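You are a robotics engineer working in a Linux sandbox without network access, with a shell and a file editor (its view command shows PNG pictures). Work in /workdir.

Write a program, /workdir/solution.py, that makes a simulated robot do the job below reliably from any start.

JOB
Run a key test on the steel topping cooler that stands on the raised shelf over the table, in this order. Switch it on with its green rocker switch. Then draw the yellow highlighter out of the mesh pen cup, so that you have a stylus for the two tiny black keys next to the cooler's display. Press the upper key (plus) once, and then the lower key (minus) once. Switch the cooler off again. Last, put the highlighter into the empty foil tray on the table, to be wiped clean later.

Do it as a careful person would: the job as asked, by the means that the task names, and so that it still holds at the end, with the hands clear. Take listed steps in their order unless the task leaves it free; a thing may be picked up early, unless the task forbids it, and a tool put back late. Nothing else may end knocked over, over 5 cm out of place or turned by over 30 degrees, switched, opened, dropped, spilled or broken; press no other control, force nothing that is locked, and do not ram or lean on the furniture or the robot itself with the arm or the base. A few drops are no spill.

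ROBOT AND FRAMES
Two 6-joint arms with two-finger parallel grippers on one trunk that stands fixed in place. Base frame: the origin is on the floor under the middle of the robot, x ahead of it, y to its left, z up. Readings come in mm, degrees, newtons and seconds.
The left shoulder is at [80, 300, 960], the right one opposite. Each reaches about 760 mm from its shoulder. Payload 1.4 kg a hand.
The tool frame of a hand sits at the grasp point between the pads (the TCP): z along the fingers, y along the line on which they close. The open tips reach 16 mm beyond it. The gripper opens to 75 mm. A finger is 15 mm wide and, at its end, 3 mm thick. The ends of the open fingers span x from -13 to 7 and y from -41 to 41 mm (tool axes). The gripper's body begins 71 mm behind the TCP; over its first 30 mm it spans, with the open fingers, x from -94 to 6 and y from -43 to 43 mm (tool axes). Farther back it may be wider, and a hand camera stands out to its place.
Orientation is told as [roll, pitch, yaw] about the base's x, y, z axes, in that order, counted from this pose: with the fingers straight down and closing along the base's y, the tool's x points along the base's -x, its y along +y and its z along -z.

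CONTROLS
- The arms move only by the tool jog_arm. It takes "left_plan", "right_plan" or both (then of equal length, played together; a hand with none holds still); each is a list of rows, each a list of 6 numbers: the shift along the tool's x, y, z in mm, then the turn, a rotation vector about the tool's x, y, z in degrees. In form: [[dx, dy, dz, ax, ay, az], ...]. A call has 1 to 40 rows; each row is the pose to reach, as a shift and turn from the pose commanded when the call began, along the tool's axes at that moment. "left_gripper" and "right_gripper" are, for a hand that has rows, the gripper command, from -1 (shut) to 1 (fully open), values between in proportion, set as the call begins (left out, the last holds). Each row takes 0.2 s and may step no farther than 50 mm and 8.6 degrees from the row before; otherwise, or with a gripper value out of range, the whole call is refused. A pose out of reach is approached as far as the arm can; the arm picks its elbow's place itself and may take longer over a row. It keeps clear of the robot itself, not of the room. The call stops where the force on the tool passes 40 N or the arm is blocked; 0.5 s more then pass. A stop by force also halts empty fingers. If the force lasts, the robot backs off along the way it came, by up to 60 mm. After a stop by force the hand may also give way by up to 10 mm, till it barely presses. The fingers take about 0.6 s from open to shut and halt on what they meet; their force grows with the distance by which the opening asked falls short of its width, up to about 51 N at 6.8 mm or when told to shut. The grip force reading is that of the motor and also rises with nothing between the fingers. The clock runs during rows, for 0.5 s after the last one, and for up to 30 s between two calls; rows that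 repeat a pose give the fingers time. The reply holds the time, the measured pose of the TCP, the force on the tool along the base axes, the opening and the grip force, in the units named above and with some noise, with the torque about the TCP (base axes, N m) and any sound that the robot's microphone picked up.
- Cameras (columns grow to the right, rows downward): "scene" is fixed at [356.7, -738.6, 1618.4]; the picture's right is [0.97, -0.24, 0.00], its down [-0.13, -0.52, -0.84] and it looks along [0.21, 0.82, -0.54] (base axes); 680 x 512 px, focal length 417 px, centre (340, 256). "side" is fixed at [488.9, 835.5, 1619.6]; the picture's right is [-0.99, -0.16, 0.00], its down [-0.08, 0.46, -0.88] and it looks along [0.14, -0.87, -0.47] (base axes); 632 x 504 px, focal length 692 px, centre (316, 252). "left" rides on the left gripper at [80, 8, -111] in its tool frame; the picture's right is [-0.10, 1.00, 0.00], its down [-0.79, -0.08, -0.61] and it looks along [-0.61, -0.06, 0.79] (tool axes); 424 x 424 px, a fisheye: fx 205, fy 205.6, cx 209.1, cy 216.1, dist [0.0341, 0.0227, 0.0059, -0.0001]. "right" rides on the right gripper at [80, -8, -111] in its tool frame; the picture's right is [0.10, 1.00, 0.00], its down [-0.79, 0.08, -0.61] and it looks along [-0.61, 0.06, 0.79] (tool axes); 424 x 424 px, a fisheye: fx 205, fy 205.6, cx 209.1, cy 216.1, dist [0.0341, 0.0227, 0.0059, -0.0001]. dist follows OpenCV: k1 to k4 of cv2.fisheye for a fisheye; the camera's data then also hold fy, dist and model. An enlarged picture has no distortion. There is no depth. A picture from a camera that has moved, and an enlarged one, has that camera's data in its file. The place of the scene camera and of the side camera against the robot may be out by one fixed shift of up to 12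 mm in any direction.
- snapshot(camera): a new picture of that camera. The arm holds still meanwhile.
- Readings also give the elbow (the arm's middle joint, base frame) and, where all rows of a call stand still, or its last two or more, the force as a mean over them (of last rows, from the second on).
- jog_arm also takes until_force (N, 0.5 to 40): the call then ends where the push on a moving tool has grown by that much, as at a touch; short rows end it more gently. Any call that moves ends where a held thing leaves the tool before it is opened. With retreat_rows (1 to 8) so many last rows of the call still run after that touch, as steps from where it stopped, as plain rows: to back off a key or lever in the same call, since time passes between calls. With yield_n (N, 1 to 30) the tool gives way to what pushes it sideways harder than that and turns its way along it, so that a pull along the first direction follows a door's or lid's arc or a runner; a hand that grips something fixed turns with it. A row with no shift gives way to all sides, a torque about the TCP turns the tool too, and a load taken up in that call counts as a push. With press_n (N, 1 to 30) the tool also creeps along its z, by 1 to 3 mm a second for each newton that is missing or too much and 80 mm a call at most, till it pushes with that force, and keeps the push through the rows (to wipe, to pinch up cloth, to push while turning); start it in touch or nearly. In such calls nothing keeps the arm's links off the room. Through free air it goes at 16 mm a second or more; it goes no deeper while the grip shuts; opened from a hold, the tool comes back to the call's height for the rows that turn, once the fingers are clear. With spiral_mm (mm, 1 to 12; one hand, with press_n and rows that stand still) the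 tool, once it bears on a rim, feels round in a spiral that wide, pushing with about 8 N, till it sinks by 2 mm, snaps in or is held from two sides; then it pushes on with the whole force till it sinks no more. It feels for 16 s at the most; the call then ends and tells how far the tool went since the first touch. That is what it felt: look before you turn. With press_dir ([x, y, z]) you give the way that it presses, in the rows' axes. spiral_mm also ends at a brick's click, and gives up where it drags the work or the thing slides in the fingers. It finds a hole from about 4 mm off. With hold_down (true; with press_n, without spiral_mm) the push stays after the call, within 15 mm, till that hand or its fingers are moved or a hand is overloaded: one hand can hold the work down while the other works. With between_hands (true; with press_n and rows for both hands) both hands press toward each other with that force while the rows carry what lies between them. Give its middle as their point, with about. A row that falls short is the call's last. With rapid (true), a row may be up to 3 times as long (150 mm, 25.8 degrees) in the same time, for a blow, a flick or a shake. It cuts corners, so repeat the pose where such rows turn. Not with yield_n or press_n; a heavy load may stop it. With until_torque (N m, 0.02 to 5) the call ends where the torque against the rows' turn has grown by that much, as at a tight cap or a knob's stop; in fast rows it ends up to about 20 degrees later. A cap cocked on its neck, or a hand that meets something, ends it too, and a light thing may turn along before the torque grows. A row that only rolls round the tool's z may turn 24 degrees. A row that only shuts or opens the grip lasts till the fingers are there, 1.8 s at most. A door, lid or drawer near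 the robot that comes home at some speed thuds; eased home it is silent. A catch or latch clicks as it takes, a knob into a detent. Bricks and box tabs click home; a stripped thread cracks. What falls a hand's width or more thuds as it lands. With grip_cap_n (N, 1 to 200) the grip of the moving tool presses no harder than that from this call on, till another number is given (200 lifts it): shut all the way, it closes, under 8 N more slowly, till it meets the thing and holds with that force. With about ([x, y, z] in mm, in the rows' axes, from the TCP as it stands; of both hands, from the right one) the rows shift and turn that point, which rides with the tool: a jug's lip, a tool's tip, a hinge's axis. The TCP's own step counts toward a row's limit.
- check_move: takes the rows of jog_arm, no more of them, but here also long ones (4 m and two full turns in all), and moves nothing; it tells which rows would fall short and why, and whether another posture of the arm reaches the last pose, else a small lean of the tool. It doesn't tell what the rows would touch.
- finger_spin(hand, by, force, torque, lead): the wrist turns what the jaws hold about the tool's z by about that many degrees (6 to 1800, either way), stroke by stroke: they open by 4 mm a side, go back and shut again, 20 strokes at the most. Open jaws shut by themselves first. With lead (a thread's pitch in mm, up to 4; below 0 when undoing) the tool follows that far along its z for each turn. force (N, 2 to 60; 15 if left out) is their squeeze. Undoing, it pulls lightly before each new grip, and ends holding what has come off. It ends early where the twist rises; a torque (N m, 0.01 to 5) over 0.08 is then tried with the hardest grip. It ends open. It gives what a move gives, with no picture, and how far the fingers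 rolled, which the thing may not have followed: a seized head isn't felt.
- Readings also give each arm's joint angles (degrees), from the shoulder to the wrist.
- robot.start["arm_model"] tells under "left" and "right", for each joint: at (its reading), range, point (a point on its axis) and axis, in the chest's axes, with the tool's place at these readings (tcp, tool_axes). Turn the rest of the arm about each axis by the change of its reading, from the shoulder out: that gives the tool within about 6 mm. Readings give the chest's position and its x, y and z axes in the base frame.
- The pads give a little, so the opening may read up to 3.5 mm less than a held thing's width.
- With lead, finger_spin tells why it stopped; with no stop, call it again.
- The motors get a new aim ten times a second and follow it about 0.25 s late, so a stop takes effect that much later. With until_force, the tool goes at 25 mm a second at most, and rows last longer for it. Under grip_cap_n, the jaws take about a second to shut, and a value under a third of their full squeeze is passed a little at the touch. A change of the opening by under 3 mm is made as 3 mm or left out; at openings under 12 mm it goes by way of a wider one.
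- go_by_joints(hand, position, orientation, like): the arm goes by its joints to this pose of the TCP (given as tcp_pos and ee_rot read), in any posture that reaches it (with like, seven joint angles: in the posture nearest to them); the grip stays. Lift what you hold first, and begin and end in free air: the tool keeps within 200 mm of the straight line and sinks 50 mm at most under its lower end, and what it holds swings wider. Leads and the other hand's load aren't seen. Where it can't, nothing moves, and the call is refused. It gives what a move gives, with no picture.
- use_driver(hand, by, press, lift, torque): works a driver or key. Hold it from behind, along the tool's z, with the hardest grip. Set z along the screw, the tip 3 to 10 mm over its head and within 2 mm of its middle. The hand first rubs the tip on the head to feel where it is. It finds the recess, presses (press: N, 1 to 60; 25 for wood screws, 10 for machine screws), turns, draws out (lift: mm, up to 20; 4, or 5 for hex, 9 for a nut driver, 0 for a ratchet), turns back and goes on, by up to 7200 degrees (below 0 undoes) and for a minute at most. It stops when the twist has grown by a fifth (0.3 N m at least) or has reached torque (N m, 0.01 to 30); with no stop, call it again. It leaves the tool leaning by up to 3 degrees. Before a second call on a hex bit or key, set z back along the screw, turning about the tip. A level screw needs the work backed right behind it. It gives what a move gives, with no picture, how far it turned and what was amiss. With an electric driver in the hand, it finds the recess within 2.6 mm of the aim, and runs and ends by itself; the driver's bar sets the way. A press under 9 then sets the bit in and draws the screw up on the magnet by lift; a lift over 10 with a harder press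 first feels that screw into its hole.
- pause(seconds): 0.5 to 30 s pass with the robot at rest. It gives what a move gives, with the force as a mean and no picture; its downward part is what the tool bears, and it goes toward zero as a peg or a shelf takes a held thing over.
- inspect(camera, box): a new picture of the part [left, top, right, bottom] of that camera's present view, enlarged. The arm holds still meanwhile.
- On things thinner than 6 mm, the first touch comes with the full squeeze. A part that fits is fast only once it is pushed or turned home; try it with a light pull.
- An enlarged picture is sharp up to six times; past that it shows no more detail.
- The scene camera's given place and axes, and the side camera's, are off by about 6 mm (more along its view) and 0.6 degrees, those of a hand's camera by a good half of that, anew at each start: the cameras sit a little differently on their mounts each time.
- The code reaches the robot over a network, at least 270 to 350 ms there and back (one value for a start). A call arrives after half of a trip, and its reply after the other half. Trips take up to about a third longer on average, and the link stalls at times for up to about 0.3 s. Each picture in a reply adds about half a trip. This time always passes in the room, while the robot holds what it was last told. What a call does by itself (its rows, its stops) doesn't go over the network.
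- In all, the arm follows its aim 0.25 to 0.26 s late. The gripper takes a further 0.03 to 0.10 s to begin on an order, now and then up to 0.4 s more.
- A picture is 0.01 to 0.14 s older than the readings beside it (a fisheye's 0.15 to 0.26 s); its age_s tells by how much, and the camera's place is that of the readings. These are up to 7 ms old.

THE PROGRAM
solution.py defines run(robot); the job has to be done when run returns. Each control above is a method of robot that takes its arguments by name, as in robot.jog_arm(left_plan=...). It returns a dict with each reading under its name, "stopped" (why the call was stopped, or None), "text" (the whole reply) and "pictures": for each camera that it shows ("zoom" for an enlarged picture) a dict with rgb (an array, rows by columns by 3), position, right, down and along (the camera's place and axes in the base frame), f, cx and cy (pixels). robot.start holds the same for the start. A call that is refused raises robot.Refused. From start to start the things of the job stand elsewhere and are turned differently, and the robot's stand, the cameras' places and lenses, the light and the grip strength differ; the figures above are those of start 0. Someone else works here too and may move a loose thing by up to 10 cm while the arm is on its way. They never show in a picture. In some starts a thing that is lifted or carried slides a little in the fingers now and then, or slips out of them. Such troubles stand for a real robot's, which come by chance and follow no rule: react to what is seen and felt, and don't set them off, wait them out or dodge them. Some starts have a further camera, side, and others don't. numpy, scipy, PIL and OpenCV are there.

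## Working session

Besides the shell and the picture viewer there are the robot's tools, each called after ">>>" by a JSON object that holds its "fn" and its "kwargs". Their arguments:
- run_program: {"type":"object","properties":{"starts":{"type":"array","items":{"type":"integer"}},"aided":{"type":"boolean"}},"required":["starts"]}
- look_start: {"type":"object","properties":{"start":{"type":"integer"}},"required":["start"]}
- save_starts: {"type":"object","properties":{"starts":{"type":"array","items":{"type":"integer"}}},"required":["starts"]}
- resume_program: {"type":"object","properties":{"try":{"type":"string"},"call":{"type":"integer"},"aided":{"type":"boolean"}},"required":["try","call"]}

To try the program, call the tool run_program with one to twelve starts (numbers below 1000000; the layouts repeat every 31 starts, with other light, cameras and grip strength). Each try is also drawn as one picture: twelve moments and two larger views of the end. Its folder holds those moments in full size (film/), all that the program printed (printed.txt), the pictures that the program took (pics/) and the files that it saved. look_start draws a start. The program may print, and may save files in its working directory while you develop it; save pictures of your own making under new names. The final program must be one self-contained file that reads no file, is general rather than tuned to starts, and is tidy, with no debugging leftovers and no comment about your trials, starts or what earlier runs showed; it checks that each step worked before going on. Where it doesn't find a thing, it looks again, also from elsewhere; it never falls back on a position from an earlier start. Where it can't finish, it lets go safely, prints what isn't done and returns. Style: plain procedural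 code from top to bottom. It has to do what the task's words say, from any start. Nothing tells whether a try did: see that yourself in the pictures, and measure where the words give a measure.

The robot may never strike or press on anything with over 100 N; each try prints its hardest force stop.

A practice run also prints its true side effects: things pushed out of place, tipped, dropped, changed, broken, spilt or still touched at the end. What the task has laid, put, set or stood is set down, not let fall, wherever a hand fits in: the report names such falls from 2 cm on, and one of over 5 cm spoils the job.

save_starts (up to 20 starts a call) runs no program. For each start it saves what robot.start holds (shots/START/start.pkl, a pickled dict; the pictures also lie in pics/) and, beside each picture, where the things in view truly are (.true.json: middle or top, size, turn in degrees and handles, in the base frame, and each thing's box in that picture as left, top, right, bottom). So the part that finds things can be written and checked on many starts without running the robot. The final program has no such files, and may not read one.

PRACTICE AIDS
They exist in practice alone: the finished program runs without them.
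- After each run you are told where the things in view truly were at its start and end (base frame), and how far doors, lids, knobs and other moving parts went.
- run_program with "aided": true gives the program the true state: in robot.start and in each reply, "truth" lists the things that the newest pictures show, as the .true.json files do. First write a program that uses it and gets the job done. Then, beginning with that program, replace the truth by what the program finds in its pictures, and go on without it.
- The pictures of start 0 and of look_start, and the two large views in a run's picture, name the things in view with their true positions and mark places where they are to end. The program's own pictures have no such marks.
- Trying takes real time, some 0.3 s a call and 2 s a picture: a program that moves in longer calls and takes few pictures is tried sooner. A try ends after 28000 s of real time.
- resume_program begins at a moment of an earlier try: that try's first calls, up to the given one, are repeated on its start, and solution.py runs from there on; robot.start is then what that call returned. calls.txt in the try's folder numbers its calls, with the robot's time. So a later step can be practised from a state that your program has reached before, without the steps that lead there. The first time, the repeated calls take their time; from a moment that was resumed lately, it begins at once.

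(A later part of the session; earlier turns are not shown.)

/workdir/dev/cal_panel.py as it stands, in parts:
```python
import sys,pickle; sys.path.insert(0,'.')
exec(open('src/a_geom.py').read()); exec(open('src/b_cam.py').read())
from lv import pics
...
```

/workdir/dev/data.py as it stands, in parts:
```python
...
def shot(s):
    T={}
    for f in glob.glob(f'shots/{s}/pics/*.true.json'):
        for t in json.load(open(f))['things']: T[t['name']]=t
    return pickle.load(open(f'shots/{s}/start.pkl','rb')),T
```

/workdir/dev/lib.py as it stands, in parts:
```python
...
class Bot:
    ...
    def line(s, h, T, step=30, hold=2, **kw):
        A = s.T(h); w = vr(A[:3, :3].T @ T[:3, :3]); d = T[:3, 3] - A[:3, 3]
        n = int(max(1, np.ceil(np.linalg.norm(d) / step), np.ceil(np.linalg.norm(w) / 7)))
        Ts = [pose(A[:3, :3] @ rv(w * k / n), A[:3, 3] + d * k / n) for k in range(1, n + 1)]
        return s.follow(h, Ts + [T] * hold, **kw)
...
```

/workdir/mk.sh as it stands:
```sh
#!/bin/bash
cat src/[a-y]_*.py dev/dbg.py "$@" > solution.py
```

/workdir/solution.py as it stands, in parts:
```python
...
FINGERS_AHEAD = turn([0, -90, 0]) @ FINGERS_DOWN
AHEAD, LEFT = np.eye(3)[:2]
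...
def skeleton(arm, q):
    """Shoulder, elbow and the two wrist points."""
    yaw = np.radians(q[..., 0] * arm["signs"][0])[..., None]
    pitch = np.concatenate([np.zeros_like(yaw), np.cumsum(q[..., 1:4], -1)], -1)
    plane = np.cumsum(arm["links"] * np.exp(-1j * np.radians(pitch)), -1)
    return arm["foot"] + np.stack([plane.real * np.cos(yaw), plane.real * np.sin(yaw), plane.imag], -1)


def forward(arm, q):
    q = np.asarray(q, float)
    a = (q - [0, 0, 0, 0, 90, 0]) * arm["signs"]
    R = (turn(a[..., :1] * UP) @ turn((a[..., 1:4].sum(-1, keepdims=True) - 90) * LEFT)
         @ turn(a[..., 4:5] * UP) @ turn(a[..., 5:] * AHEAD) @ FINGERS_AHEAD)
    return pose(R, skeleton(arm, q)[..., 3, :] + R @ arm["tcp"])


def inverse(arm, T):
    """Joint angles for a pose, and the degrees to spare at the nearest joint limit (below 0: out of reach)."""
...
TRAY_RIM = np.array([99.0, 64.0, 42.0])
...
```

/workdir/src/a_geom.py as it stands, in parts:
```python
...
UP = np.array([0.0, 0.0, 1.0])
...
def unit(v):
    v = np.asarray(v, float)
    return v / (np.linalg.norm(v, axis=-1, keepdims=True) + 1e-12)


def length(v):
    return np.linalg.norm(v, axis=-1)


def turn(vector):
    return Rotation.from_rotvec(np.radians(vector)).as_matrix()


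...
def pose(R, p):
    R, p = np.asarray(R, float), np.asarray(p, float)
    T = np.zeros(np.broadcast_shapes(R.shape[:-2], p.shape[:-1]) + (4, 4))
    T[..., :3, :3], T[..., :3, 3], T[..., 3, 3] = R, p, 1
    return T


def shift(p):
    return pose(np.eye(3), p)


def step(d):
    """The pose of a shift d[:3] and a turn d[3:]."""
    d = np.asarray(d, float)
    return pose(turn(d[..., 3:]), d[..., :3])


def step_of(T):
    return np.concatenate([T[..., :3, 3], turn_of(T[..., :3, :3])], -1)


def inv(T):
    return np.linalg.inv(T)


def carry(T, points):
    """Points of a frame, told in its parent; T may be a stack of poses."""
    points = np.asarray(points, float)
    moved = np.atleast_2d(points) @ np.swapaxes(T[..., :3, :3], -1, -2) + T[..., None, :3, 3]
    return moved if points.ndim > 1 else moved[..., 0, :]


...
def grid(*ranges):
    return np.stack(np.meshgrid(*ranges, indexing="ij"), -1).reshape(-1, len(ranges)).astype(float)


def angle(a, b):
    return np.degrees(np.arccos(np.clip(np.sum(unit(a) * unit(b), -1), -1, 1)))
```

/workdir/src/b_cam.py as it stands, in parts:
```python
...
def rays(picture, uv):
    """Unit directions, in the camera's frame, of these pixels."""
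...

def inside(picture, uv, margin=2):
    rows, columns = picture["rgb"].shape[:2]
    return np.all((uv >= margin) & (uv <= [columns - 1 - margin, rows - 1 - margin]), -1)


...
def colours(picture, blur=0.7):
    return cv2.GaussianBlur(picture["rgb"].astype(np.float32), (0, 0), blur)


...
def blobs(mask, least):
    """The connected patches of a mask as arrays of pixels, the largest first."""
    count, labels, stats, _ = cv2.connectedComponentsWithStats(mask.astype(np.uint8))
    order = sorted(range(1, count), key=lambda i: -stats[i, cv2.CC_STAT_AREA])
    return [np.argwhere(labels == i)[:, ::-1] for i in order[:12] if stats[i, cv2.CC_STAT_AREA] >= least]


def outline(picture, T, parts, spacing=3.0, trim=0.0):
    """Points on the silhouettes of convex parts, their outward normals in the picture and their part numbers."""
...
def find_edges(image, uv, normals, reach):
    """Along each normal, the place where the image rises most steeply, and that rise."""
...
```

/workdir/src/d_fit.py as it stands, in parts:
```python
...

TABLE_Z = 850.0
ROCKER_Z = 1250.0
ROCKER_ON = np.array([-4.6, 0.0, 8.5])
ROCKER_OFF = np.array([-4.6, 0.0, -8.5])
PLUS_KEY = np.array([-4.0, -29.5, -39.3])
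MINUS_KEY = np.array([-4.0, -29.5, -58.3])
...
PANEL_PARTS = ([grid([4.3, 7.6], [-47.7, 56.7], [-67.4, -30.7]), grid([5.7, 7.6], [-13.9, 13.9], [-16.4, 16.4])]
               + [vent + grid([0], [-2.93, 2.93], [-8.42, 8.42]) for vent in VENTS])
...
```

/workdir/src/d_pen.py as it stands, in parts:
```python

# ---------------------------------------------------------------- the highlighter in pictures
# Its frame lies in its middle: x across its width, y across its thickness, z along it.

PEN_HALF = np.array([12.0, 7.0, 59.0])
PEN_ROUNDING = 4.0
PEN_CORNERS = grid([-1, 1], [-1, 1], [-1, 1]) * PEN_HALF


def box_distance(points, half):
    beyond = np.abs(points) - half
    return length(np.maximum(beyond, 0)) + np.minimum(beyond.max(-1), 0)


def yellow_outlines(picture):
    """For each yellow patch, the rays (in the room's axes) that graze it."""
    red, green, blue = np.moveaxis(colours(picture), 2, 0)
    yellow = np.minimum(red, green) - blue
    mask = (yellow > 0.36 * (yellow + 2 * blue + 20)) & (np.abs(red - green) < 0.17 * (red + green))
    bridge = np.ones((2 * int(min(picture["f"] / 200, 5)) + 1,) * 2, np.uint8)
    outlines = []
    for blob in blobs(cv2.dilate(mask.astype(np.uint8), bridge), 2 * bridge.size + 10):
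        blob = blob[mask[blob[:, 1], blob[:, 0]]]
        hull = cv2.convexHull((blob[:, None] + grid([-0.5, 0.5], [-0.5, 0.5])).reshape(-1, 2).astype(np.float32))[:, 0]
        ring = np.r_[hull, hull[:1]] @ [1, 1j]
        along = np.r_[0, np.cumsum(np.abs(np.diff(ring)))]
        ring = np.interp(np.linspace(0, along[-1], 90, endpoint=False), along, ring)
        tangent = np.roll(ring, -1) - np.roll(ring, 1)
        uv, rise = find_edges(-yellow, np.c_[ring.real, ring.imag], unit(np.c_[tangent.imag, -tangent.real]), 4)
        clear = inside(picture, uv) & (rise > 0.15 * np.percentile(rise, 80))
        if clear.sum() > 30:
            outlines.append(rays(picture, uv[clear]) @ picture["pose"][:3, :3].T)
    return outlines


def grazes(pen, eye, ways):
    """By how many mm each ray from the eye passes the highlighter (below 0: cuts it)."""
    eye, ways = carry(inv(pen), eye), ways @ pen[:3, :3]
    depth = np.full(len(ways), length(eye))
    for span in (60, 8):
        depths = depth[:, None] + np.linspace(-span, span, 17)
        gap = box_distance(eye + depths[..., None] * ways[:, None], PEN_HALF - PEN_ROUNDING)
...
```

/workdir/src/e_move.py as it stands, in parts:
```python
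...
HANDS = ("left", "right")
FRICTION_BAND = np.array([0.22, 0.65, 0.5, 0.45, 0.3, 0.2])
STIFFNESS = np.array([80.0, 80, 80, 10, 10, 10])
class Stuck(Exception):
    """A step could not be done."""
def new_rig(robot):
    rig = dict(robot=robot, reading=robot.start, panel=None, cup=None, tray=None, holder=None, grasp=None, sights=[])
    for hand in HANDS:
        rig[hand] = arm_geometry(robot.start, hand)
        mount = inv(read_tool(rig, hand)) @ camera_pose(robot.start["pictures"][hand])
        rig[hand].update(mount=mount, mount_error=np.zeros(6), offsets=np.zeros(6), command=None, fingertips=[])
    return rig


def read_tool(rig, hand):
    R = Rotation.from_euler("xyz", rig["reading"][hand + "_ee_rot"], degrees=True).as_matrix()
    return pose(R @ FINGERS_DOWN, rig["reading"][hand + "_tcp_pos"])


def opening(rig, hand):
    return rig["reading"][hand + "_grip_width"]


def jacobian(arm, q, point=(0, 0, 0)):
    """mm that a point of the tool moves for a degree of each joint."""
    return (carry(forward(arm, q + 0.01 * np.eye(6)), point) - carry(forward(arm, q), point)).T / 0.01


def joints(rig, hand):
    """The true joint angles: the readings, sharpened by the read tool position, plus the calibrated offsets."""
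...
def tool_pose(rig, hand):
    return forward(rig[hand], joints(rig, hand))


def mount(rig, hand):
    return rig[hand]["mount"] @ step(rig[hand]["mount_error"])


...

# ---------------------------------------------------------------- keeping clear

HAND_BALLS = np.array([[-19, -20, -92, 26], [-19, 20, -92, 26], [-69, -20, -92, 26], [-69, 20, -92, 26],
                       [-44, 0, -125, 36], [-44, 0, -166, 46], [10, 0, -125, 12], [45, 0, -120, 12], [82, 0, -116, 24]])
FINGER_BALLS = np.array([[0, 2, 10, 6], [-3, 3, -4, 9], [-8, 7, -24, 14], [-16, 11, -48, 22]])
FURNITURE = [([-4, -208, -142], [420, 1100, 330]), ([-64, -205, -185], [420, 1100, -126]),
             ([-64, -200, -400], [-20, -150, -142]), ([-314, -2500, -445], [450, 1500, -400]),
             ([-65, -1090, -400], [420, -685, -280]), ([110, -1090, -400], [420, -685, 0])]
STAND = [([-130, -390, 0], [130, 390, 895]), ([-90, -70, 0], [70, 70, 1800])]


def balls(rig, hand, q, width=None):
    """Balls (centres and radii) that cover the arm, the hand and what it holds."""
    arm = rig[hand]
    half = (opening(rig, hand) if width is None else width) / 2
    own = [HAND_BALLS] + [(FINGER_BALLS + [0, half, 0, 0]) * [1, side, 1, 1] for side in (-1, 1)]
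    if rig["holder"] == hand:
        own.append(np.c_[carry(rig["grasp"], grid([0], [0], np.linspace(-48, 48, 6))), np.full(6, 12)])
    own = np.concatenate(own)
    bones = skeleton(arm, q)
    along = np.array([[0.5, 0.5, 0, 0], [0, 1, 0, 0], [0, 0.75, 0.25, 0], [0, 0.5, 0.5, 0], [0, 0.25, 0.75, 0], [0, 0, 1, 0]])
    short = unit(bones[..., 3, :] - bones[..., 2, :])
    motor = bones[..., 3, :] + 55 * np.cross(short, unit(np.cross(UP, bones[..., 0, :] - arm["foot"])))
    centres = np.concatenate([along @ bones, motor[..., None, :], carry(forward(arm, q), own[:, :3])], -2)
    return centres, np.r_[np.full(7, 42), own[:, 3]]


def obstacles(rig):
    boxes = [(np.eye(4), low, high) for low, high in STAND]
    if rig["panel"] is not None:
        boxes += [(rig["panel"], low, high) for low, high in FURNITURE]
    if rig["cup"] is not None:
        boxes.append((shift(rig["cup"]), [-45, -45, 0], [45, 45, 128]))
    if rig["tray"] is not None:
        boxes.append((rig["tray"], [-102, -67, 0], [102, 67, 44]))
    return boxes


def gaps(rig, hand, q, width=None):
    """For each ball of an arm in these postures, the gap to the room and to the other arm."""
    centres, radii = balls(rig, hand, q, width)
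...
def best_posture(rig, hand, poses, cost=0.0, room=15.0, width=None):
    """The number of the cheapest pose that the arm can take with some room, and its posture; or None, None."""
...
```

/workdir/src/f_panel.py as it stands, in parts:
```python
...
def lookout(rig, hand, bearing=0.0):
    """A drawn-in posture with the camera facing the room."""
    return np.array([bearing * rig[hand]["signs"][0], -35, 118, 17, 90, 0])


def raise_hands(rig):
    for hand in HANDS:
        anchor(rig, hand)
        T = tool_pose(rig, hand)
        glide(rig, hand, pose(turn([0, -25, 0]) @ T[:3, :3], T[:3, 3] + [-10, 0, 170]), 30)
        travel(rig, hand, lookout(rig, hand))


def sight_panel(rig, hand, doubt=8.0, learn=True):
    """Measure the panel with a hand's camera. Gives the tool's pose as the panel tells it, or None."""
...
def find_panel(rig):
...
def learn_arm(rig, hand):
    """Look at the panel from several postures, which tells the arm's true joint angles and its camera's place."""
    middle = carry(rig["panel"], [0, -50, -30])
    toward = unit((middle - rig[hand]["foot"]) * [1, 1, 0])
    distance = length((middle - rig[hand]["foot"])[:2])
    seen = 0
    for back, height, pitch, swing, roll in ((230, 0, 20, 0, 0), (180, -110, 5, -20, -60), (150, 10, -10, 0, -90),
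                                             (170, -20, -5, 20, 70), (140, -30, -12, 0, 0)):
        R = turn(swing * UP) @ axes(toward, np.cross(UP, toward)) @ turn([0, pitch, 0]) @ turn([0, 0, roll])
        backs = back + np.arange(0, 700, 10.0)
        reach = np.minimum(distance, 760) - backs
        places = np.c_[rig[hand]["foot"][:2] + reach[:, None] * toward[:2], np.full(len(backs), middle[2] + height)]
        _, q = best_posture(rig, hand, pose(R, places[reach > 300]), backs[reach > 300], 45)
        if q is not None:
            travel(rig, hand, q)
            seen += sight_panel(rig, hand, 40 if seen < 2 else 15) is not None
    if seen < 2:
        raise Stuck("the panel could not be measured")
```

```bash
cd /workdir && cp -r src /tmp/src_old && python3 - <<'E'
import re
# ---- pen vision
open('src/d_pen.py','w').write('''
# ---------------------------------------------------------------- the highlighter in pictures
# Its frame lies in its middle: x across its width, y across its thickness, z along it.

PEN_HALF = np.array([12.0, 7.0, 59.0])
PEN_ROUNDING = 4.0
CORNERS = grid([-1, 1], [-1, 1], [-1, 1])


def yellowness(picture):
    """How much yellow each pixel holds, and where it is the highlighter's kind."""
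    red, green, blue = np.moveaxis(colours(picture), 2, 0)
    yellow = np.minimum(red, green) - blue
    return yellow, (yellow > 0.36 * (yellow + 2 * blue + 20)) & (np.abs(red - green) < 0.17 * (red + green))


def yellow_patches(picture, bridge):
    """The pixels of each yellow patch, the largest first; gaps of up to bridge pixels don't part a patch."""
    mask = yellowness(picture)[1]
    joined = cv2.dilate(mask.astype(np.uint8), np.ones((int(bridge) + 1,) * 2, np.uint8))
    patches = [blob[mask[blob[:, 1], blob[:, 0]]] for blob in blobs(joined, 1)]
    return [patch for patch in patches if len(patch) > 4 + bridge ** 2 / 2]


def graze(picture, patch):
    """A view of a patch: the eye, and the rays from it along the patch's outline."""
    hull = cv2.convexHull((patch[:, None] + CORNERS[::2, :2] / 2).reshape(-1, 2).astype(np.float32))[:, 0]
    ring = np.r_[hull, hull[:1]] @ [1, 1j]
    along = np.r_[0, np.cumsum(np.abs(np.diff(ring)))]
    ring = np.interp(np.linspace(0, along[-1], 100, endpoint=False), along, ring)
    tangent = np.roll(ring, -1) - np.roll(ring, 1)
    uv, rise = find_edges(-yellowness(picture)[0], np.c_[ring.real, ring.imag], unit(np.c_[tangent.imag, -tangent.real]), 3)
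    clear = inside(picture, uv) & (rise > 0.15 * np.percentile(rise, 80))
    return (picture["pose"][:3, 3], room_rays(picture, uv[clear])) if clear.sum() > 30 else None


def passing(pen, eye, ways):
    """By how many mm each ray from the eye passes the highlighter (below 0: cuts it)."""
    eye, ways = carry(inv(pen), eye), ways @ pen[:3, :3]
    depth = np.full(len(ways), length(eye))
    for span in (60, 8):
        depths = depth[:, None] + np.linspace(-span, span, 17)
        gap = box_distance(eye + depths[..., None] * ways[:, None], PEN_HALF - PEN_ROUNDING)
        depth = depths[np.arange(len(ways)), gap.argmin(1)]
    return gap.min(1) - PEN_ROUNDING


def fit_pen(views, guess, sigma):
    """The pose that fits the views, the last one best; the fit's cost; and the share of the worst view that fits."""
    def gaps(x):
        slips = np.r_[x[6:], 0, 0, 0].reshape(-1, 3)
        return [passing(guess @ step(x[:6]), eye + slip, ways) / (0.2 + length(eye - guess[:3, 3]) / 1000)
                for (eye, ways), slip in zip(views, slips)]

    def misses(x):
        gap = np.concatenate(gaps(x))
        return np.r_[0.5 * np.sign(gap) * np.sqrt(np.log1p(np.square(gap / soft))) * soft, x / doubt]

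    doubt = np.r_[sigma, np.full(3 * len(views) - 3, 2.0)]
    x = np.zeros(len(doubt))
    for soft in (10, 1.5):
        result = least_squares(misses, x, method="lm", x_scale=np.minimum(doubt, 3), ftol=1e-3, max_nfev=25 * len(x))
        x = result.x
    return guess @ step(x[:6]), result.cost, min(np.mean(np.abs(gap) < 2.5) for gap in gaps(x))


def search_pen(views):
    """The highlighter's pose, whether it leans in its cup or lies on the table or the shelf; None if nothing fits."""
    eye, ways = views[-1]
    way = unit(ways.mean(0))
    yaws = turn(np.arange(0, 360, 12)[:, None] * UP)
    rests = [(TABLE_Z + 64, turn(17 * LEFT)), (TABLE_Z + 54, turn(35 * AHEAD)), (TABLE_Z + 28, turn(68 * AHEAD)),
             (TABLE_Z + 7, turn(90 * AHEAD)), (TABLE_Z + 12, turn(90 * LEFT)), (SHELF_Z + 7, turn(90 * AHEAD))]
    guesses = []
    for z, R in rests:
        poses = pose(yaws @ R, eye + way * abs((z - eye[2]) / way[2]))
        misses = [sum(np.abs(passing(T, view[0], view[1][::3])).mean() for view in views) for T in poses]
        guesses.append((min(misses), poses[np.argmin(misses)]))
    doubt = 20 if len(views) > 1 else 6
    fits = [fit_pen(views, T, [doubt] * 6) for _, T in sorted(guesses, key=lambda guess: guess[0])[:4]]
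    pen, _, share = min(fits, key=lambda fit: fit[1])
    return pen if share > 0.55 else None

''')
s=open('src/a_geom.py').read()
s=s.rstrip('\n')+'''


def box_distance(points, half):
    """How far points lie outside a box round the origin (below 0: inside)."""
    beyond = np.abs(points) - half
    return length(np.maximum(beyond, 0)) + np.minimum(beyond.max(-1), 0)

'''
open('src/a_geom.py','w').write(s)
s=open('src/b_cam.py').read()
s=s.replace('''def inside(''','''def room_rays(picture, uv):
    return rays(picture, uv) @ picture["pose"][:3, :3].T


def inside(''')
open('src/b_cam.py','w').write(s)
s=open('src/d_fit.py').read()
s=s.replace('TABLE_Z = 850.0\n','TABLE_Z = 850.0\nSHELF_Z = 1108.0\n')
open('src/d_fit.py','w').write(s)

s=open('src/e_move.py').read()
head=s[:s.index('# ---------------------------------------------------------------- keeping clear')]
head=head.replace('''    rig = dict(robot=robot, reading=robot.start, panel=None, cup=None, tray=None, holder=None, grasp=None, sights=[])
''','''    rig = dict(robot=robot, reading=robot.start, panel=None, cup=None, tray=None, pen=None, holder=None, grasp=None,
               sights=[], heard="", random=np.random.default_rng(0))
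''').replace('''command=None, fingertips=[])''','''command=None, fingertips=[],
                         lag=np.outer([-1, 1], FRICTION_BAND))''').replace('''def read_tool(''','''def other(hand):
    return HANDS[hand == "left"]


def read_tool(''')
open('src/e_move.py','w').write(head+'''# ---------------------------------------------------------------- keeping clear

HAND_BALLS = np.array([[-19, -20, -92, 26], [-19, 20, -92, 26], [-69, -20, -92, 26], [-69, 20, -92, 26],
                       [-44, 0, -125, 36], [-44, 0, -166, 46], [10, 0, -125, 14], [45, 0, -120, 14], [82, 0, -116, 24]])
FINGER_BALLS = np.array([[0, 1, 11, 5], [3, 2, 2, 6], [-8, 2, 4, 6], [-17, 2, -4, 6], [1, 5, -12, 9], [-14, 5, -15, 9],
                         [-28, 5, -19, 9], [-3, 10, -32, 13], [-26, 10, -35, 13], [-48, 9, -41, 13],
                         [-8, 14, -55, 18], [-40, 14, -58, 18], [-74, 12, -56, 17]])
FURNITURE = [([-4, -208, -142], [420, 1100, 330]), ([-64, -205, -185], [420, 1100, -126]),
             ([-64, -200, -400], [-20, -150, -142]), ([-314, -2500, -445], [450, 1500, -400]),
             ([-65, -1090, -400], [420, -685, -280]), ([110, -1090, -400], [420, -685, 0])]
STAND = [([-130, -390, 0], [130, 390, 895]), ([-90, -70, 0], [70, 70, 1800])]
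ABOVE_THINGS = TABLE_Z + 128


def balls(rig, hand, q, width=None):
    """Balls (centres and radii) that cover the arm, the hand and what it holds."""
    arm = rig[hand]
    half = (opening(rig, hand) if width is None else width) / 2
    own = [HAND_BALLS] + [(FINGER_BALLS + [0, half, 0, 0]) * [1, side, 1, 1] for side in (-1, 1)]
    if rig["holder"] == hand:
        own.append(np.c_[carry(rig["grasp"], grid([-5, 5], [0], np.linspace(-52, 52, 8))), np.full(16, 7)])
    own = np.concatenate(own)
    bones = skeleton(arm, q)
    along = np.array([[0.5, 0.5, 0, 0], [0, 1, 0, 0], [0, 0.75, 0.25, 0], [0, 0.5, 0.5, 0], [0, 0.25, 0.75, 0], [0, 0, 1, 0]])
    short = unit(bones[..., 3, :] - bones[..., 2, :])
    motor = bones[..., 3, :] + 55 * np.cross(short, unit(np.cross(UP, bones[..., 0, :] - arm["foot"])))
    centres = np.concatenate([along @ bones, motor[..., None, :], carry(forward(arm, q), own[:, :3])], -2)
    return centres, np.r_[np.full(7, 42), own[:, 3]]


def gaps(rig, hand, q, width=None, beside=None, high=False):
    """For each ball of an arm in these postures, the gap to the room and to the other arm (in the postures beside).

    With high, all the space in which loose things may stand on the table counts as taken.
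    The fingertips and the highlighter, which are meant to touch things, are given 10 mm of grace.
    """
    centres, radii = balls(rig, hand, q, width)
    others, sizes = balls(rig, other(hand), joints(rig, other(hand)) if beside is None else beside,
                          None if beside is None else width)
    found = [(length(centres[..., None, :] - others[..., None, :, :]) - sizes).min(-1)]
    boxes = [(np.eye(4), box) for box in STAND] + [(rig["panel"], box) for box in FURNITURE]
    for frame, box in boxes + [(rig["pen"], [-PEN_HALF, PEN_HALF])]:
        if frame is not None:
            found.append(box_distance(carry(inv(frame), centres) - np.mean(box, 0), np.ptp(box, axis=0) / 2))
    for frame, half, rounding, height in ((rig["cup"], [0, 0], 41, 98), (rig["tray"], TRAY_RIM[:2] - 22, 18, 42)):
        if frame is not None:
            local = carry(inv(frame), centres)
            found.append(np.hypot(box_distance(local[..., :2], half) - rounding, np.maximum(local[..., 2] - height, 0)) - 3)
    if high:
        found.append(centres[..., 2] - ABOVE_THINGS)
    return np.min(found, 0) - radii + 10 * (radii < 10)


def cheapest(cost, allowed):
    """The number of the cheapest choice of finite cost that passes a test (of many numbers at once), or None."""
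    order = np.argsort(cost)[:min(np.isfinite(cost).sum(), 8000)]
    for first in range(0, len(order), 200):
        part = order[first:first + 200]
        passed = part[allowed(part)]
        if len(passed):
            return passed[0]
    return None


def strain(spare):
    """The cost of a posture with so many degrees to spare."""
    return np.where(spare > 5, 40 / np.maximum(spare, 1), np.inf)


def best_pose(rig, hand, poses, cost, room, **options):
    """The number of the cheapest pose that the arm can take with so much room, or None."""
    q, spare = inverse(rig[hand], poses)
    return cheapest(cost + strain(spare), lambda part: gaps(rig, hand, q[part], **options).min(-1) > room)


def route(rig, hand, goal):
    """Postures that lead to the goal with room to spare, by way of one more if the straight way is tight."""
    start = joints(rig, hand)
    wanted = {high: np.minimum(gaps(rig, hand, np.array([start, goal]), high=high).min(0) - 4, 35) for high in (True, False)}

    def clear(*way):
        points = np.concatenate([np.linspace(a, b, 25) for a, b in zip(way, way[1:])])
        return all((gaps(rig, hand, points, high=high) >= least).all() for high, least in wanted.items())

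    if clear(start, goal):
        return [goal]
    vias = (start + (goal - start) * rig["random"].random((500, 1))
            + rig["random"].normal(size=(500, 6)) * [15, 22, 22, 25, 15, 15])
    vias = np.clip(vias, rig[hand]["limits"][:, 0] + 8, rig[hand]["limits"][:, 1] - 8)
    for via in vias[np.argsort(length(vias - start) + length(vias - goal))]:
        if clear(start, via) and clear(via, goal):
            return [via, goal]
    raise Stuck("the arm has no clear way")


# ---------------------------------------------------------------- moving

def jog(rig, hand, rows, width=None, **options):
    if width is not None:
        options[hand + "_gripper"] = float(np.clip(width / 37.5 - 1, -1, 1))
    options[hand + "_plan"] = np.asarray(rows, float).tolist()
    rig["reading"] = rig["robot"].jog_arm(**options)
    rig["heard"] += " ".join(line for line in rig["reading"]["text"].splitlines() if line.startswith("heard"))
    return rig["reading"]


def set_fingers(rig, hand, width, **options):
    return jog(rig, hand, np.zeros((3, 6)), width, **options)


def check_hold(rig):
    if rig["holder"] and opening(rig, rig["holder"]) < 8:
        rig["holder"] = None
        raise Stuck("the highlighter slipped out of the fingers")


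def anchor(rig, hand):
    """Command the pose where the hand is, so that the commanded pose, which rows count from, is known."""
    arm = rig[hand]
    arm["command"] = joints(rig, hand) - arm["offsets"]
    try:
        rig["reading"] = rig["robot"].go_by_joints(
            hand=hand, position=rig["reading"][hand + "_tcp_pos"], orientation=rig["reading"][hand + "_ee_rot"],
            like=rig["reading"][hand + "_joint angles"])
    except rig["robot"].Refused:
        pass


def command(rig, hand, aims, pace=35.0):
    """Lead the motors' aim through these joint angles, at up to pace mm a row."""
    arm = rig[hand]
    way = [arm["command"]]
    for aim in aims:
        aim = np.clip(aim - arm["offsets"], arm["limits"][:, 0] + 1, arm["limits"][:, 1] - 1)
        fine = np.linspace(way[-1], aim, 41)
        moves = step_of(inv(forward(arm, fine[:-1])) @ forward(arm, fine[1:]))
        count = int(40 * max(length(moves[:, :3]).max() / pace, length(moves[:, 3:]).max() / 7,
                             np.abs(aim - way[-1]).max() / 360)) + 1
        way += list(np.linspace(way[-1], aim, count + 1)[1:])
    way.append(way[-1])
    for first in range(1, len(way), 40):
        part = np.array(way[first:first + 40])
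        reply = jog(rig, hand, step_of(inv(forward(arm, arm["command"])) @ forward(arm, part)))
        arm["command"] = part[-1]
        if reply["stopped"] or "out of reach" in reply["text"]:
            anchor(rig, hand)
            check_hold(rig)
            raise Stuck("the arm was stopped")
        check_hold(rig)


def spring(rig, hand):
    """How far each joint's aim is ahead of the joint."""
    return rig[hand]["command"] + rig[hand]["offsets"] - joints(rig, hand)


def past_friction(rig, hand, way):
    """Aims that take the joints through these postures: each is ahead by what friction holds its joint back."""
    aims, ahead = [], spring(rig, hand)
    for before, after in zip(way, way[1:]):
        needed = np.where(np.abs(after - before) < 0.03, ahead, np.choose(after > before, rig[hand]["lag"]))
        if np.abs(needed - ahead).max() > 0.3:
            aims.append(before + needed)
        aims.append(after + needed)
        ahead = needed
    return aims


def follow(rig, hand, postures, pace=35.0, learn=True):
    """Move through postures, and learn from where the joints stop how far friction holds them back."""
    way = [joints(rig, hand)] + list(postures)
    command(rig, hand, past_friction(rig, hand, way), pace)
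    for lag, sign in zip(rig[hand]["lag"], (-1, 1)):
        moved = learn & (sign * (way[-1] - way[-2]) >= 0.03)
        lag += 0.6 * moved * (sign * np.clip(sign * spring(rig, hand), -FRICTION_BAND, 3 * FRICTION_BAND) - lag)


def travel(rig, hand, goal):
    """Go to a posture or a pose through free air."""
    follow(rig, hand, route(rig, hand, goal if np.ndim(goal) == 1 else inverse(rig[hand], goal)[0]))


def straight(rig, hand, start, end, pace):
    """Postures along the straight way between two poses."""
    move = step_of(inv(start) @ end)
    count = int(max(length(move[:3]) / pace, length(move[3:]) / 5)) + 1
    return inverse(rig[hand], start @ step(np.linspace(0 * move, move, count + 1)[1:]))[0]


def glide(rig, hand, T, pace=10.0, learn=True):
    """Move the tool to a pose in a straight line, at pace mm a row."""
    follow(rig, hand, straight(rig, hand, tool_pose(rig, hand), T, pace), learn=learn)


def aim_camera(rig, hand, target, distance, bearing=0.0):
    """Take a hand to where its camera looks down on a place, from so many degrees aside if it can. False if it can't."""
    toward = target - rig[hand]["foot"]
    yaw, pitch, back = grid(np.arange(-48, 49, 8), np.arange(10, 91, 8), distance + np.arange(0, 400, 15)).T
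    R = turn((yaw + np.degrees(np.arctan2(toward[1], toward[0])))[:, None] * UP) @ turn(pitch[:, None] * LEFT) @ FINGERS_AHEAD
    poses = pose(R, target) @ shift(back[:, None] * [0.1, 0, -1] - mount(rig, hand)[:3, 3])
    best = best_pose(rig, hand, poses, back / 40 + np.abs(yaw - bearing) / 10 + np.abs(pitch - 66) / 12, 30, high=True)
    if best is not None:
        travel(rig, hand, poses[best])
    return best is not None


def viewpoints(rig):
    """Cameras that overlook the table: the fixed ones, then the hands' cameras, taken to one place after another."""
    yield from (camera for camera in rig["robot"].start["pictures"] if camera not in HANDS)
    for y in (-400, -50, -650, 250):
        target = carry(rig["panel"], [-150, y, -400])
        for hand in sorted(HANDS, key=lambda hand: length(target - rig[hand]["foot"])):
            if aim_camera(rig, hand, target, 380):
                yield hand
                travel(rig, hand, lookout(rig, hand))

''')
s=open('src/f_panel.py').read()
s=s.replace('''        _, q = best_posture(rig, hand, pose(R, places[reach > 300]), backs[reach > 300], 45)
        if q is not None:
            travel(rig, hand, q)
''','''        best = best_pose(rig, hand, pose(R, places), np.where(reach > 300, backs, np.inf), 45, high=True)
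        if best is not None:
            travel(rig, hand, pose(R, places[best]))
''').replace("[-10, 0, 170]), 30)","[-10, 0, 170]), 25)")
open('src/f_panel.py','w').write(s)

open('src/g_pen.py','w').write('''
# ---------------------------------------------------------------- taking the highlighter
# A grasp is told by which end it is near, its spin round the highlighter and a twist off that spin,
# its distance from the middle, and the slant between the fingers and the highlighter.

END, SPIN, TWIST, OFFSET, SLANT = grid([0, 180], [0, 90, 180, 270], [0, -14, 14], [0, 18, 36, 47], np.arange(0, 136, 5)).T
GRASPS = (pose(turn(END[:, None] * AHEAD) @ turn((SPIN + TWIST)[:, None] * UP), [0, 0, 0])
          @ pose(turn(-SLANT[:, None] * LEFT), -OFFSET[:, None] * UP) @ shift(-9 * np.clip(SLANT / 30 - 1.3, 0, 1)[:, None] * UP))
FOR_PRESSING = np.abs(TWIST) / 4 + np.where((OFFSET == 47) & (SLANT <= 50), np.abs(SLANT - 22) / 10 + SPIN % 180 / 30, 100)
FOR_LAYING = np.abs(TWIST) / 4 + np.where((OFFSET < 47) & (np.abs(SLANT - 90) <= 30), OFFSET / 25 + np.abs(SLANT - 90) / 30, 100)


def note_pen(rig, pen):
    """Remember where the loose highlighter is and, if it leans on the rim of its cup, where that stands."""
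    rig["pen"] = pen
    up = pen[:3, 2] * np.sign(pen[2, 2])
    if up[2] > 0.7:
        rim = pen[:3, 3] + up * (TABLE_Z + 98 - pen[2, 3]) / up[2]
        rig["cup"] = shift(rim - 27 * unit(up * [1, 1, 0]) - 98 * UP)


def find_pen(rig):
    for camera in viewpoints(rig):
        picture = photograph(rig, camera)
        eye = picture["pose"][:3, 3]
        for patch in yellow_patches(picture, 4):
            way = room_rays(picture, patch.mean(0))
            spot = eye + way * (TABLE_Z + 50 - eye[2]) / min(way[2], -0.05)
            if box_distance(carry(inv(rig["panel"]), spot)[:2] - [0, -200], [400, 700]) > 0:
                continue
            zoom = photograph(rig, camera, spot + 70 * CORNERS)
            for part in yellow_patches(zoom, 7 * zoom["f"] / length(spot - eye))[:2]:
                view = graze(zoom, part)
                pen = search_pen([view]) if view else None
                if pen is not None:
                    return note_pen(rig, pen)
    raise Stuck("the highlighter was not found")


def view_pen(rig, hand, guess, doubt):
    """A view of the highlighter through a hand's camera, if it lies within doubt mm of the guess."""
    picture = photograph(rig, hand, carry(guess, CORNERS * (PEN_HALF + doubt / 2)))
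    eye = picture["pose"][:3, 3]
    patches = [patch for patch in yellow_patches(picture, 3 * picture["f"] / length(guess[:3, 3] - eye))
               if passing(guess, eye, room_rays(picture, patch.mean(0, keepdims=True)))[0] < doubt]
    view = patches and graze(picture, np.concatenate([patch for patch in patches if len(patch) > 0.1 * len(patches[0])]))
    if not view:
        raise Stuck("the highlighter isn't where it was")
    return view


def measure_grasp(rig):
    """See how the highlighter sits between the pads, which keep two of its faces square and centred."""
    hand = rig["holder"]
    across = np.round(rig["grasp"][1, :3] / np.abs(rig["grasp"][1, :3]).max() * 0.51)
    R = rig["grasp"][:3, :3]
    guess = tool_pose(rig, hand) @ pose(turn(np.degrees(np.cross(R @ across, LEFT))) @ R, rig["grasp"][:3, 3] * [1, 0, 1])
    sigma = np.r_[np.where(across, 0.4, 5), np.where(across, 8, 0.4)]
    pen, _, share = fit_pen([view_pen(rig, hand, guess, 25)], guess, sigma)
    if share < 0.5:
        raise Stuck("the highlighter doesn't sit square in the fingers")
    rig["grasp"] = inv(tool_pose(rig, hand)) @ pen


def close_on_pen(rig, hand, pen, number, views, sigma, play):
    """Come up to the highlighter by eye, with so much play on either side, and shut the fingers on it."""
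    width = 2 * PEN_HALF[int(SPIN[number] % 180 == 0)]
    set_fingers(rig, hand, width + 2 * play)
    glide(rig, hand, pen @ GRASPS[number] @ shift(-60 * UP))
    for back in (34, 0, 0, 0, None):
        seen, _, share = fit_pen(views + [view_pen(rig, hand, pen, 20)], pen, sigma)
        if share < 0.45 or length(seen[:3, 3] - pen[:3, 3]) > 25:
            raise Stuck("the highlighter has moved")
        pen = seen
        if back is None or length(step_of(inv(tool_pose(rig, hand)) @ pen @ GRASPS[number])[:3]) < 2.5:
            break
        glide(rig, hand, pen @ GRASPS[number] @ shift(-back * UP), 6)
    set_fingers(rig, hand, 0)
    if not 9 < opening(rig, hand) < 27:
        set_fingers(rig, hand, width + 2 * play)
        raise Stuck("the fingers missed the highlighter")
    return inv(tool_pose(rig, hand)) @ pen


def plan_pick(rig, hand, wishes):
    """The number of the best grasp on the loose highlighter, or None; and the way to lift it."""
    along = rig["pen"][:3, 2]
    lift = shift(112 * unit(UP + 0.8 * along * along[2]))
    poses = rig["pen"] @ GRASPS
    cost = wishes + strain(inverse(rig[hand], lift @ poses)[1]) + np.where(poses[:, 2, 2] < -0.3, 0, np.inf)
    return best_pose(rig, hand, poses, cost + np.abs(SLANT - 90 + 70 * abs(along[2])) / 60, 4, width=40), lift


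def pick_up(rig, hand, wishes):
    """Pick the loose highlighter up: with this hand if it gets a grasp as wished, else with any that reaches it."""
    find_pen(rig)
    number = plan_pick(rig, hand, wishes)[0]
    if (number is None or wishes[number] >= 100) and plan_pick(rig, other(hand), wishes)[0] is not None:
        hand = other(hand)
    elif number is None:
        hand = min(HANDS, key=lambda hand: length(rig["pen"][:3, 3] - rig[hand]["foot"]))
    withdraw(rig, other(hand))
    set_fingers(rig, hand, 75)
    views = []
    for bearing in (-36, 36):
        if not aim_camera(rig, hand, rig["pen"][:3, 3], 230, bearing):
            raise Stuck("the highlighter is out of reach")
        views.append(view_pen(rig, hand, rig["pen"], 70))
    pen = search_pen(views)
    if pen is None:
        raise Stuck("the highlighter could not be measured")
    note_pen(rig, pen)
    number, lift = plan_pick(rig, hand, wishes)
    if number is None:
        raise Stuck("no grasp reaches the highlighter")
    above = pen @ GRASPS[number] @ shift(-60 * UP)
    travel(rig, hand, shift(max(ABOVE_THINGS + 20 - above[2, 3], 0) * UP) @ above)
    grasp = close_on_pen(rig, hand, pen, number, views, [8] * 6, 9)
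    rig.update(holder=hand, grasp=grasp, pen=None)
    glide(rig, hand, lift @ tool_pose(rig, hand))
    measure_grasp(rig)


def hand_over(rig, wishes):
    """Pass the highlighter to the other hand, above the table, into a grasp as wished."""
    giver, taker, random = rig["holder"], other(rig["holder"]), rig["random"]
    back = shift(-60 * UP)
    places = random.uniform([-420, -850, -220], [-150, 0, -100], (60000, 3))
    pens = rig["panel"] @ pose(Rotation.from_quat(random.normal(size=(60000, 4))).as_matrix(), places)
    giving, spare = inverse(rig[giver], pens @ inv(rig["grasp"]))
    leaving, spare_after = inverse(rig[giver], pens @ inv(rig["grasp"]) @ back)
    cost = 2 * strain(np.minimum(spare, spare_after)) + np.maximum(-230 - places[:, 0], 0) / 25 + places[:, 2] / 100
    usable = np.isfinite(cost) & (length(pens[:, :3, 3] - rig[taker]["foot"]) < 820)
    spots, numbers = random.choice(np.flatnonzero(usable), 120000), random.choice(np.flatnonzero(wishes < wishes.min() + 3.2), 120000)
    taking, spare = inverse(rig[taker], pens[spots] @ GRASPS[numbers])
    coming, spare_before = inverse(rig[taker], pens[spots] @ GRASPS[numbers] @ back)

    def roomy(part):
        tests = ((taker, taking[part], giving[spots[part]]), (taker, coming[part], giving[spots[part]]),
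                 (giver, giving[spots[part]], taking[part]))
        return np.all([gaps(rig, hand, q, 50, beside, high=True).min(-1) > 12 for hand, q, beside in tests], 0)

    best = cheapest(cost[spots] + wishes[numbers] + 2 * strain(np.minimum(spare, spare_before)), roomy)
    if best is None:
        raise Stuck("the hands can't meet to pass the highlighter")
    withdraw(rig, taker)
    set_fingers(rig, taker, 50)
    travel(rig, giver, giving[spots[best]])
    travel(rig, taker, coming[best])
    planned = rig["grasp"]
    measure_grasp(rig)
    if length(carry(planned, CORNERS * PEN_HALF) - carry(rig["grasp"], CORNERS * PEN_HALF)).max() > 15:
        raise Stuck("the highlighter has slid in the fingers")
    grasp = close_on_pen(rig, taker, tool_pose(rig, giver) @ rig["grasp"], numbers[best], [], [5, 5, 5, 2, 2, 1], 13)
    set_fingers(rig, giver, 50)
    rig.update(holder=taker, grasp=grasp)
    glide(rig, giver, tool_pose(rig, giver) @ back)
    withdraw(rig, giver)
    measure_grasp(rig)

''')
s=open('src/f_panel.py').read()
s=s.replace('''def raise_hands(''','''def withdraw(rig, hand):
    if np.abs(joints(rig, hand) - lookout(rig, hand)).max() > 8:
        travel(rig, hand, lookout(rig, hand))


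def raise_hands(''')
open('src/f_panel.py','w').write(s)

open('src/h_press.py','w').write('''
# ---------------------------------------------------------------- pressing

def stylus(rig, hand):
    """The frame, in the tool's, of the end that presses (z along it, x across its wide side), and half its width."""
    if rig["holder"] != hand:
        return shift([1, 0, 16]), 5.0
    ends = [rig["grasp"] @ pose(turn(flip * AHEAD), [0, 0, 0]) @ shift(PEN_HALF * UP) for flip in (0, 180)]
    return max(ends, key=lambda end: length(end[:3, 3])), PEN_HALF[0] - PEN_ROUNDING


def plan_press(rig, hand, spot):
    """The tool's pose with the stylus on a spot of the panel, its wide side level; None if there is none."""
    end, half = stylus(rig, hand)
    most = 20 if rig["holder"] == hand else 32
    slants = np.arange(-most, most + 1, 2)
    yaw, pitch, roll, side = grid(slants, slants, [-16, -8, 0, 8, 16], [-90, 90]).T
    R = turn(yaw[:, None] * UP) @ turn(pitch[:, None] * LEFT) @ FINGERS_AHEAD @ turn((roll + side)[:, None] * UP)
    poses = rig["panel"] @ pose(R, spot - half * np.abs(R[:, :1, 0]) * AHEAD) @ inv(end)
    deeper = inverse(rig[hand], shift(5 * rig["panel"][:3, 0]) @ poses)[1]
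    best = best_pose(rig, hand, poses, np.hypot(yaw, pitch) / 6 + np.abs(roll) / 10 + strain(deeper), 2)
    return None if best is None else poses[best]

''')
E
cat > dev/dbg.py <<'E'

# ---- dev only
import pickle, time, sys
np.set_printoptions(suppress=True, linewidth=200, precision=1)
LOG = []; TRUTH = {}; TRACE = []
def say(*a):
    TRACE.append(' '.join(str(x) for x in a))
def _who(n=2):
    f = sys._getframe(n); out = []
    while f and f.f_code.co_name != 'run':
        if not f.f_code.co_name.startswith(('_', '<')): out.append(f.f_code.co_name)
        f = f.f_back
    return '<'.join(dict.fromkeys(out[:4]))
_photograph = photograph
def photograph(rig, camera, *a, **k):
    p = _photograph(rig, camera, *a, **k)
    say('  pic', len(LOG), camera, _who())
    LOG.append((sys._getframe(1).f_code.co_name, dict(pictures={camera: p}, rig={k: (dict(v) if k in HANDS else v) for k, v in rig.items() if k not in ('robot', 'sights', 'reading')}, reading={k: v for k, v in rig['reading'].items() if k != 'pictures'})))
    return p
_jog = jog
def jog(rig, hand, rows, width=None, **options):
    r = _jog(rig, hand, rows, width, **options)
    extra = [l for l in r['text'].split('\n') if not l.startswith(('left_', 'right_', 'chest', 'clock', 'left joints', 'right joints'))]
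    if extra or r['stopped']: say('!!! [%.0fs]' % r['clock'], hand, extra, r['stopped'], _who())
    if width is not None: say('  fingers', hand, width, '->', opening(rig, hand))
    return r
_follow = follow
def follow(rig, hand, postures, *a, **k):
    _follow(rig, hand, postures, *a, **k)
    say('  [%.0fs]' % rig['reading']['clock'], hand, _who(), 'q', np.asarray(postures[-1]).round(), 'miss', tool_pose(rig, hand)[:3, 3] - forward(rig[hand], postures[-1])[:3, 3], 'spring', (100 * spring(rig, hand)).round().astype(int))
_fit_pen = fit_pen
def fit_pen(views, guess, sigma):
    r = _fit_pen(views, guess, sigma)
    say('    fit_pen', len(views), step_of(inv(guess) @ r[0]), '%.1f %.2f' % r[1:], r[0][:3, 3], 'tilt %.0f' % angle(r[0][:3, 2], UP))
    return r
_measure_grasp = measure_grasp
def measure_grasp(rig):
    _measure_grasp(rig); g = rig['grasp']
    say('    grasp', g[:3, 3], 'slant %.1f' % np.degrees(np.arctan2(g[0, 2], g[2, 2])), 'ends', carry(g, [0, 0, 59]), carry(g, [0, 0, -59]), 'w', opening(rig, rig['holder']))
def savelog():
    pickle.dump(LOG, open('log.pkl', 'wb')); open('trace.txt', 'w').write('\n'.join(TRACE) + '\n')
E
cat > dev/e6.py <<'E'
def run(robot):
    rig=new_rig(robot)
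    try:
        raise_hands(rig); find_panel(rig)
        hand=min(HANDS,key=lambda h:length(rig[h]['foot']-rig['panel'][:3,3])); arm=rig[hand]
        for h in (other(hand),hand):
            withdraw(rig,other(h)); learn_arm(rig,h); print('panel',step_of(rig['panel']),len(rig['sights']),rig[h]['offsets'],rig[h]['mount_error'],len(rig[h]['fingertips']))
        def press(spot,forces,key):
            P=rig['panel']; n=P[:3,0]
            T=plan_press(rig,hand,spot); print(spot,inverse(arm,T),(inv(P)@T@stylus(rig,hand)[0])[:3,2]*57)
            goal=(T@stylus(rig,hand)[0])[:3,3]
            travel(rig,hand,shift(-36*n)@T)
            def look(tag):
                if rig['holder']: measure_grasp(rig)
                S=sight_panel(rig,hand,learn=False); tip=stylus(rig,hand)[0][:3,3]
                print(tag,'seen',(carry(S,tip)-goal)@P[:3,:3],'kin',(carry(tool_pose(rig,hand),tip)-goal)@P[:3,:3],'tip',tip)
                return shift(goal-carry(T,tip)+carry(tool_pose(rig,hand),tip)-carry(S,tip))@T,tip
            A,tip=look(36)
            for gap in (18,7):
                glide(rig,hand,shift(-gap*n)@A,4); A,tip=look(gap)
            for depth,F in forces:
                here=tool_pose(rig,hand); way=[joints(rig,hand)]+list(straight(rig,hand,here,shift(depth*n)@A,3))
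                aims=past_friction(rig,hand,way); push=np.degrees(np.degrees(jacobian(arm,way[-1],tip).T@n*F/1000)/STIFFNESS)
                rig['heard']=''
                command(rig,hand,aims+[aims[-1],aims[-1]+push/2,aims[-1]+push])
                z=rig['robot'].snapshot(camera=hand); print(depth,F,rig['heard'],[(x['name'][15:],x.get('now')) for x in z.get('truth',[]) if 'cooler' in x['name']],'kin',(carry(tool_pose(rig,hand),tip)-carry(A,tip))@P[:3,:3])
                h=rig['heard']
                if key: photograph(rig,'scene',carry(P,np.concatenate(PANEL_PARTS[:2]))); look('on')
                command(rig,hand,[aims[-1]]); glide(rig,hand,shift(-12*n)@A,4); print('back',rig['heard'])
                if key: photograph(rig,'scene',carry(P,np.concatenate(PANEL_PARTS[:2])))
                if h and not key: break
                glide(rig,hand,shift(-7*n)@A,4)
            glide(rig,hand,shift(-40*n)@A)
        set_fingers(rig,hand,0); press(ROCKER_ON,[(3,0),(3,5),(3,10),(3,15)],0)
        withdraw(rig,hand); pick_up(rig,hand,FOR_PRESSING)
        press(PLUS_KEY+[0,0,2],[(0,0),(3,0),(3,4),(3,8)],1)
        press(MINUS_KEY-[0,0,2],[(3,4)],1)
        press(ROCKER_OFF,[(3,0),(3,5),(3,10),(3,15)],0)
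        hand_over(rig,FOR_LAYING)
    finally:
        savelog()
E
./mk.sh dev/e6.py && python3 -c "
from solution import *
import dev.data as D
for s in range(8):
    st,tr=D.shot(s); h=tr['highlighter']; print((np.subtract(h['centre'],tr['mesh pen cup']['centre']))@turn(h['yaw']*UP), h['yaw'],h['tilt'])
print(tr['topping cooler warmer key'])
"
```

```text
[-13.4  -2.4  15. ] 7.0 17
[-12.6  -2.1  15. ] -48.0 17
[-12.9  -1.9  15. ] -4.0 17
[-13.1  -2.3  15. ] 3.0 17
[-11.9  -1.5  15. ] 41.0 17
[-13.1  -2.5  15. ] 2.0 17
[-13.1  -1.3  15. ] 3.0 17
[-13.2  -2.3  15. ] 38.0 17
{'name': 'topping cooler warmer key', 'centre': [479.0, 647.0, 1210.0], 'handles': [[477.0, 646.0, 1210.0]], 'moves': 'slides', 'axis': [0.78, 0.62, 0.0], 'now': -0.0, 'shut_open': [0.0, 2.0]}
```

>>> {"fn": "run_program", "kwargs": {"starts": [5], "aided": true}}

```text
start 5: the program crashed; ended at 134 s after 72 calls; force stops 0; side effects: none; picture: runs/008_start5/film.png
truly, at the start (base frame, mm): topping cooler power switch middle [750.0, 269.0, 1250.0], turned to -7.0 degrees (shut -7.0, open 7.0); highlighter middle [557.0, -28.0, 914.0], turned 2.0 degrees; topping cooler warmer key middle [748.0, 239.0, 1210.0], slid to -0.0 (shut 0.0, open 2.0); topping cooler colder key middle [748.0, 239.0, 1191.0], slid to -0.0 (shut 0.0, open 2.0); foil tray middle [592.0, -231.0, 871.0], turned 60.0 degrees; mesh pen cup middle [570.0, -25.0, 899.0], turned 2.0 degrees; pan divider bar middle [728.0, 299.0, 1115.0], turned 2.0 degrees
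truly, at the end (base frame, mm): topping cooler power switch middle [750.0, 269.0, 1250.0], turned to 7.0 degrees (shut -7.0, open 7.0); highlighter middle [557.0, -28.0, 914.0], turned 2.0 degrees; topping cooler warmer key middle [748.0, 239.0, 1210.0], slid to -0.0 (shut 0.0, open 2.0); topping cooler colder key middle [748.0, 239.0, 1191.0], slid to -0.0 (shut 0.0, open 2.0); foil tray middle [592.0, -231.0, 871.0], turned 60.0 degrees; mesh pen cup middle [570.0, -25.0, 899.0], turned 2.0 degrees; pan divider bar middle [728.0, 299.0, 1115.0], turned 2.0 degrees; power adaptor middle [883.0, 52.0, 865.0], turned 17.0 degrees
truly, parts that move: topping cooler power switch turns from -7 (shut) to 7 (open) degrees: -7 at the start, -7 to 7 on the way, 7 at the end; topping cooler warmer key slides from 0 (shut) to 2 (open) mm: -0 at the start, -0 to -0 on the way, -0 at the end; topping cooler colder key slides from 0 (shut) to 2 (open) mm: -0 at the start, -0 to -0 on the way, -0 at the end; desk fan speed dial turns from 0 (shut) to 180 (open) degrees: 0 at the start, 0 to 0 on the way, 0 at the end; tape roll turns from 0 (shut) to 360 (open) degrees: -0 at the start, -0 to -0 on the way, -0 at the end
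panel [ 745.9  273.6 1250.6    0.     0.     2.1] 6 [-0.2 -0.6  0.9  0.1 -2.2 -0.6] [ 2.2 -1.4  4.3 -0.1  0.1  0.1] 2
panel [ 743.2  276.1 1251.4    0.     0.     2.4] 11 [-0.3  0.3 -0.2  2.7  0.2 -2.6] [-3.2 -2.2 -1.3  0.2 -0.3 -0.1] 4
[-4.6  0.   8.5] (array([-1.6, 39.4, 42. ,  8.6, 90.8, 90. ]), np.float64(28.000000000000014)) [57. -0. -0.]
36 seen [-35.6  -0.6   1.6] kin [-37.7   1.2   1.6] tip [ 1.  0. 16.]
18 seen [-18.4  -0.8   1.2] kin [-20.4   1.4   0.2] tip [ 1.  0. 16.]
7 seen [-8.4 -0.3  1.2] kin [-9.5  2.2  0.7] tip [ 1.  0. 16.]
3 0  [('power switch', -6.4), ('warmer key', -0.0), ('colder key', -0.0)] kin [ 1.5 -0.1 -0.7]
back 
3 5  [('power switch', -4.1), ('warmer key', -0.0), ('colder key', -0.0)] kin [2.3 1.1 0.3]
back 
3 10 heard: click [('power switch', 7.0), ('warmer key', -0.0), ('colder key', -0.0)] kin [ 4.4  2.9 -0.5]
back heard: click
Traceback (most recent call last):
  File "solution.py", line 1131, in run
    withdraw(rig,hand); pick_up(rig,hand,FOR_PRESSING)
                        ~~~~~~~^^^^^^^^^^^^^^^^^^^^^^^
  File "solution.py", line 990, in pick_up
    grasp = close_on_pen(rig, hand, pen, number, views, [8] * 6, 9)
  File "solution.py", line 945, in close_on_pen
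    raise Stuck("the highlighter has moved")
<run_path>.Stuck: the highlighter has moved
```

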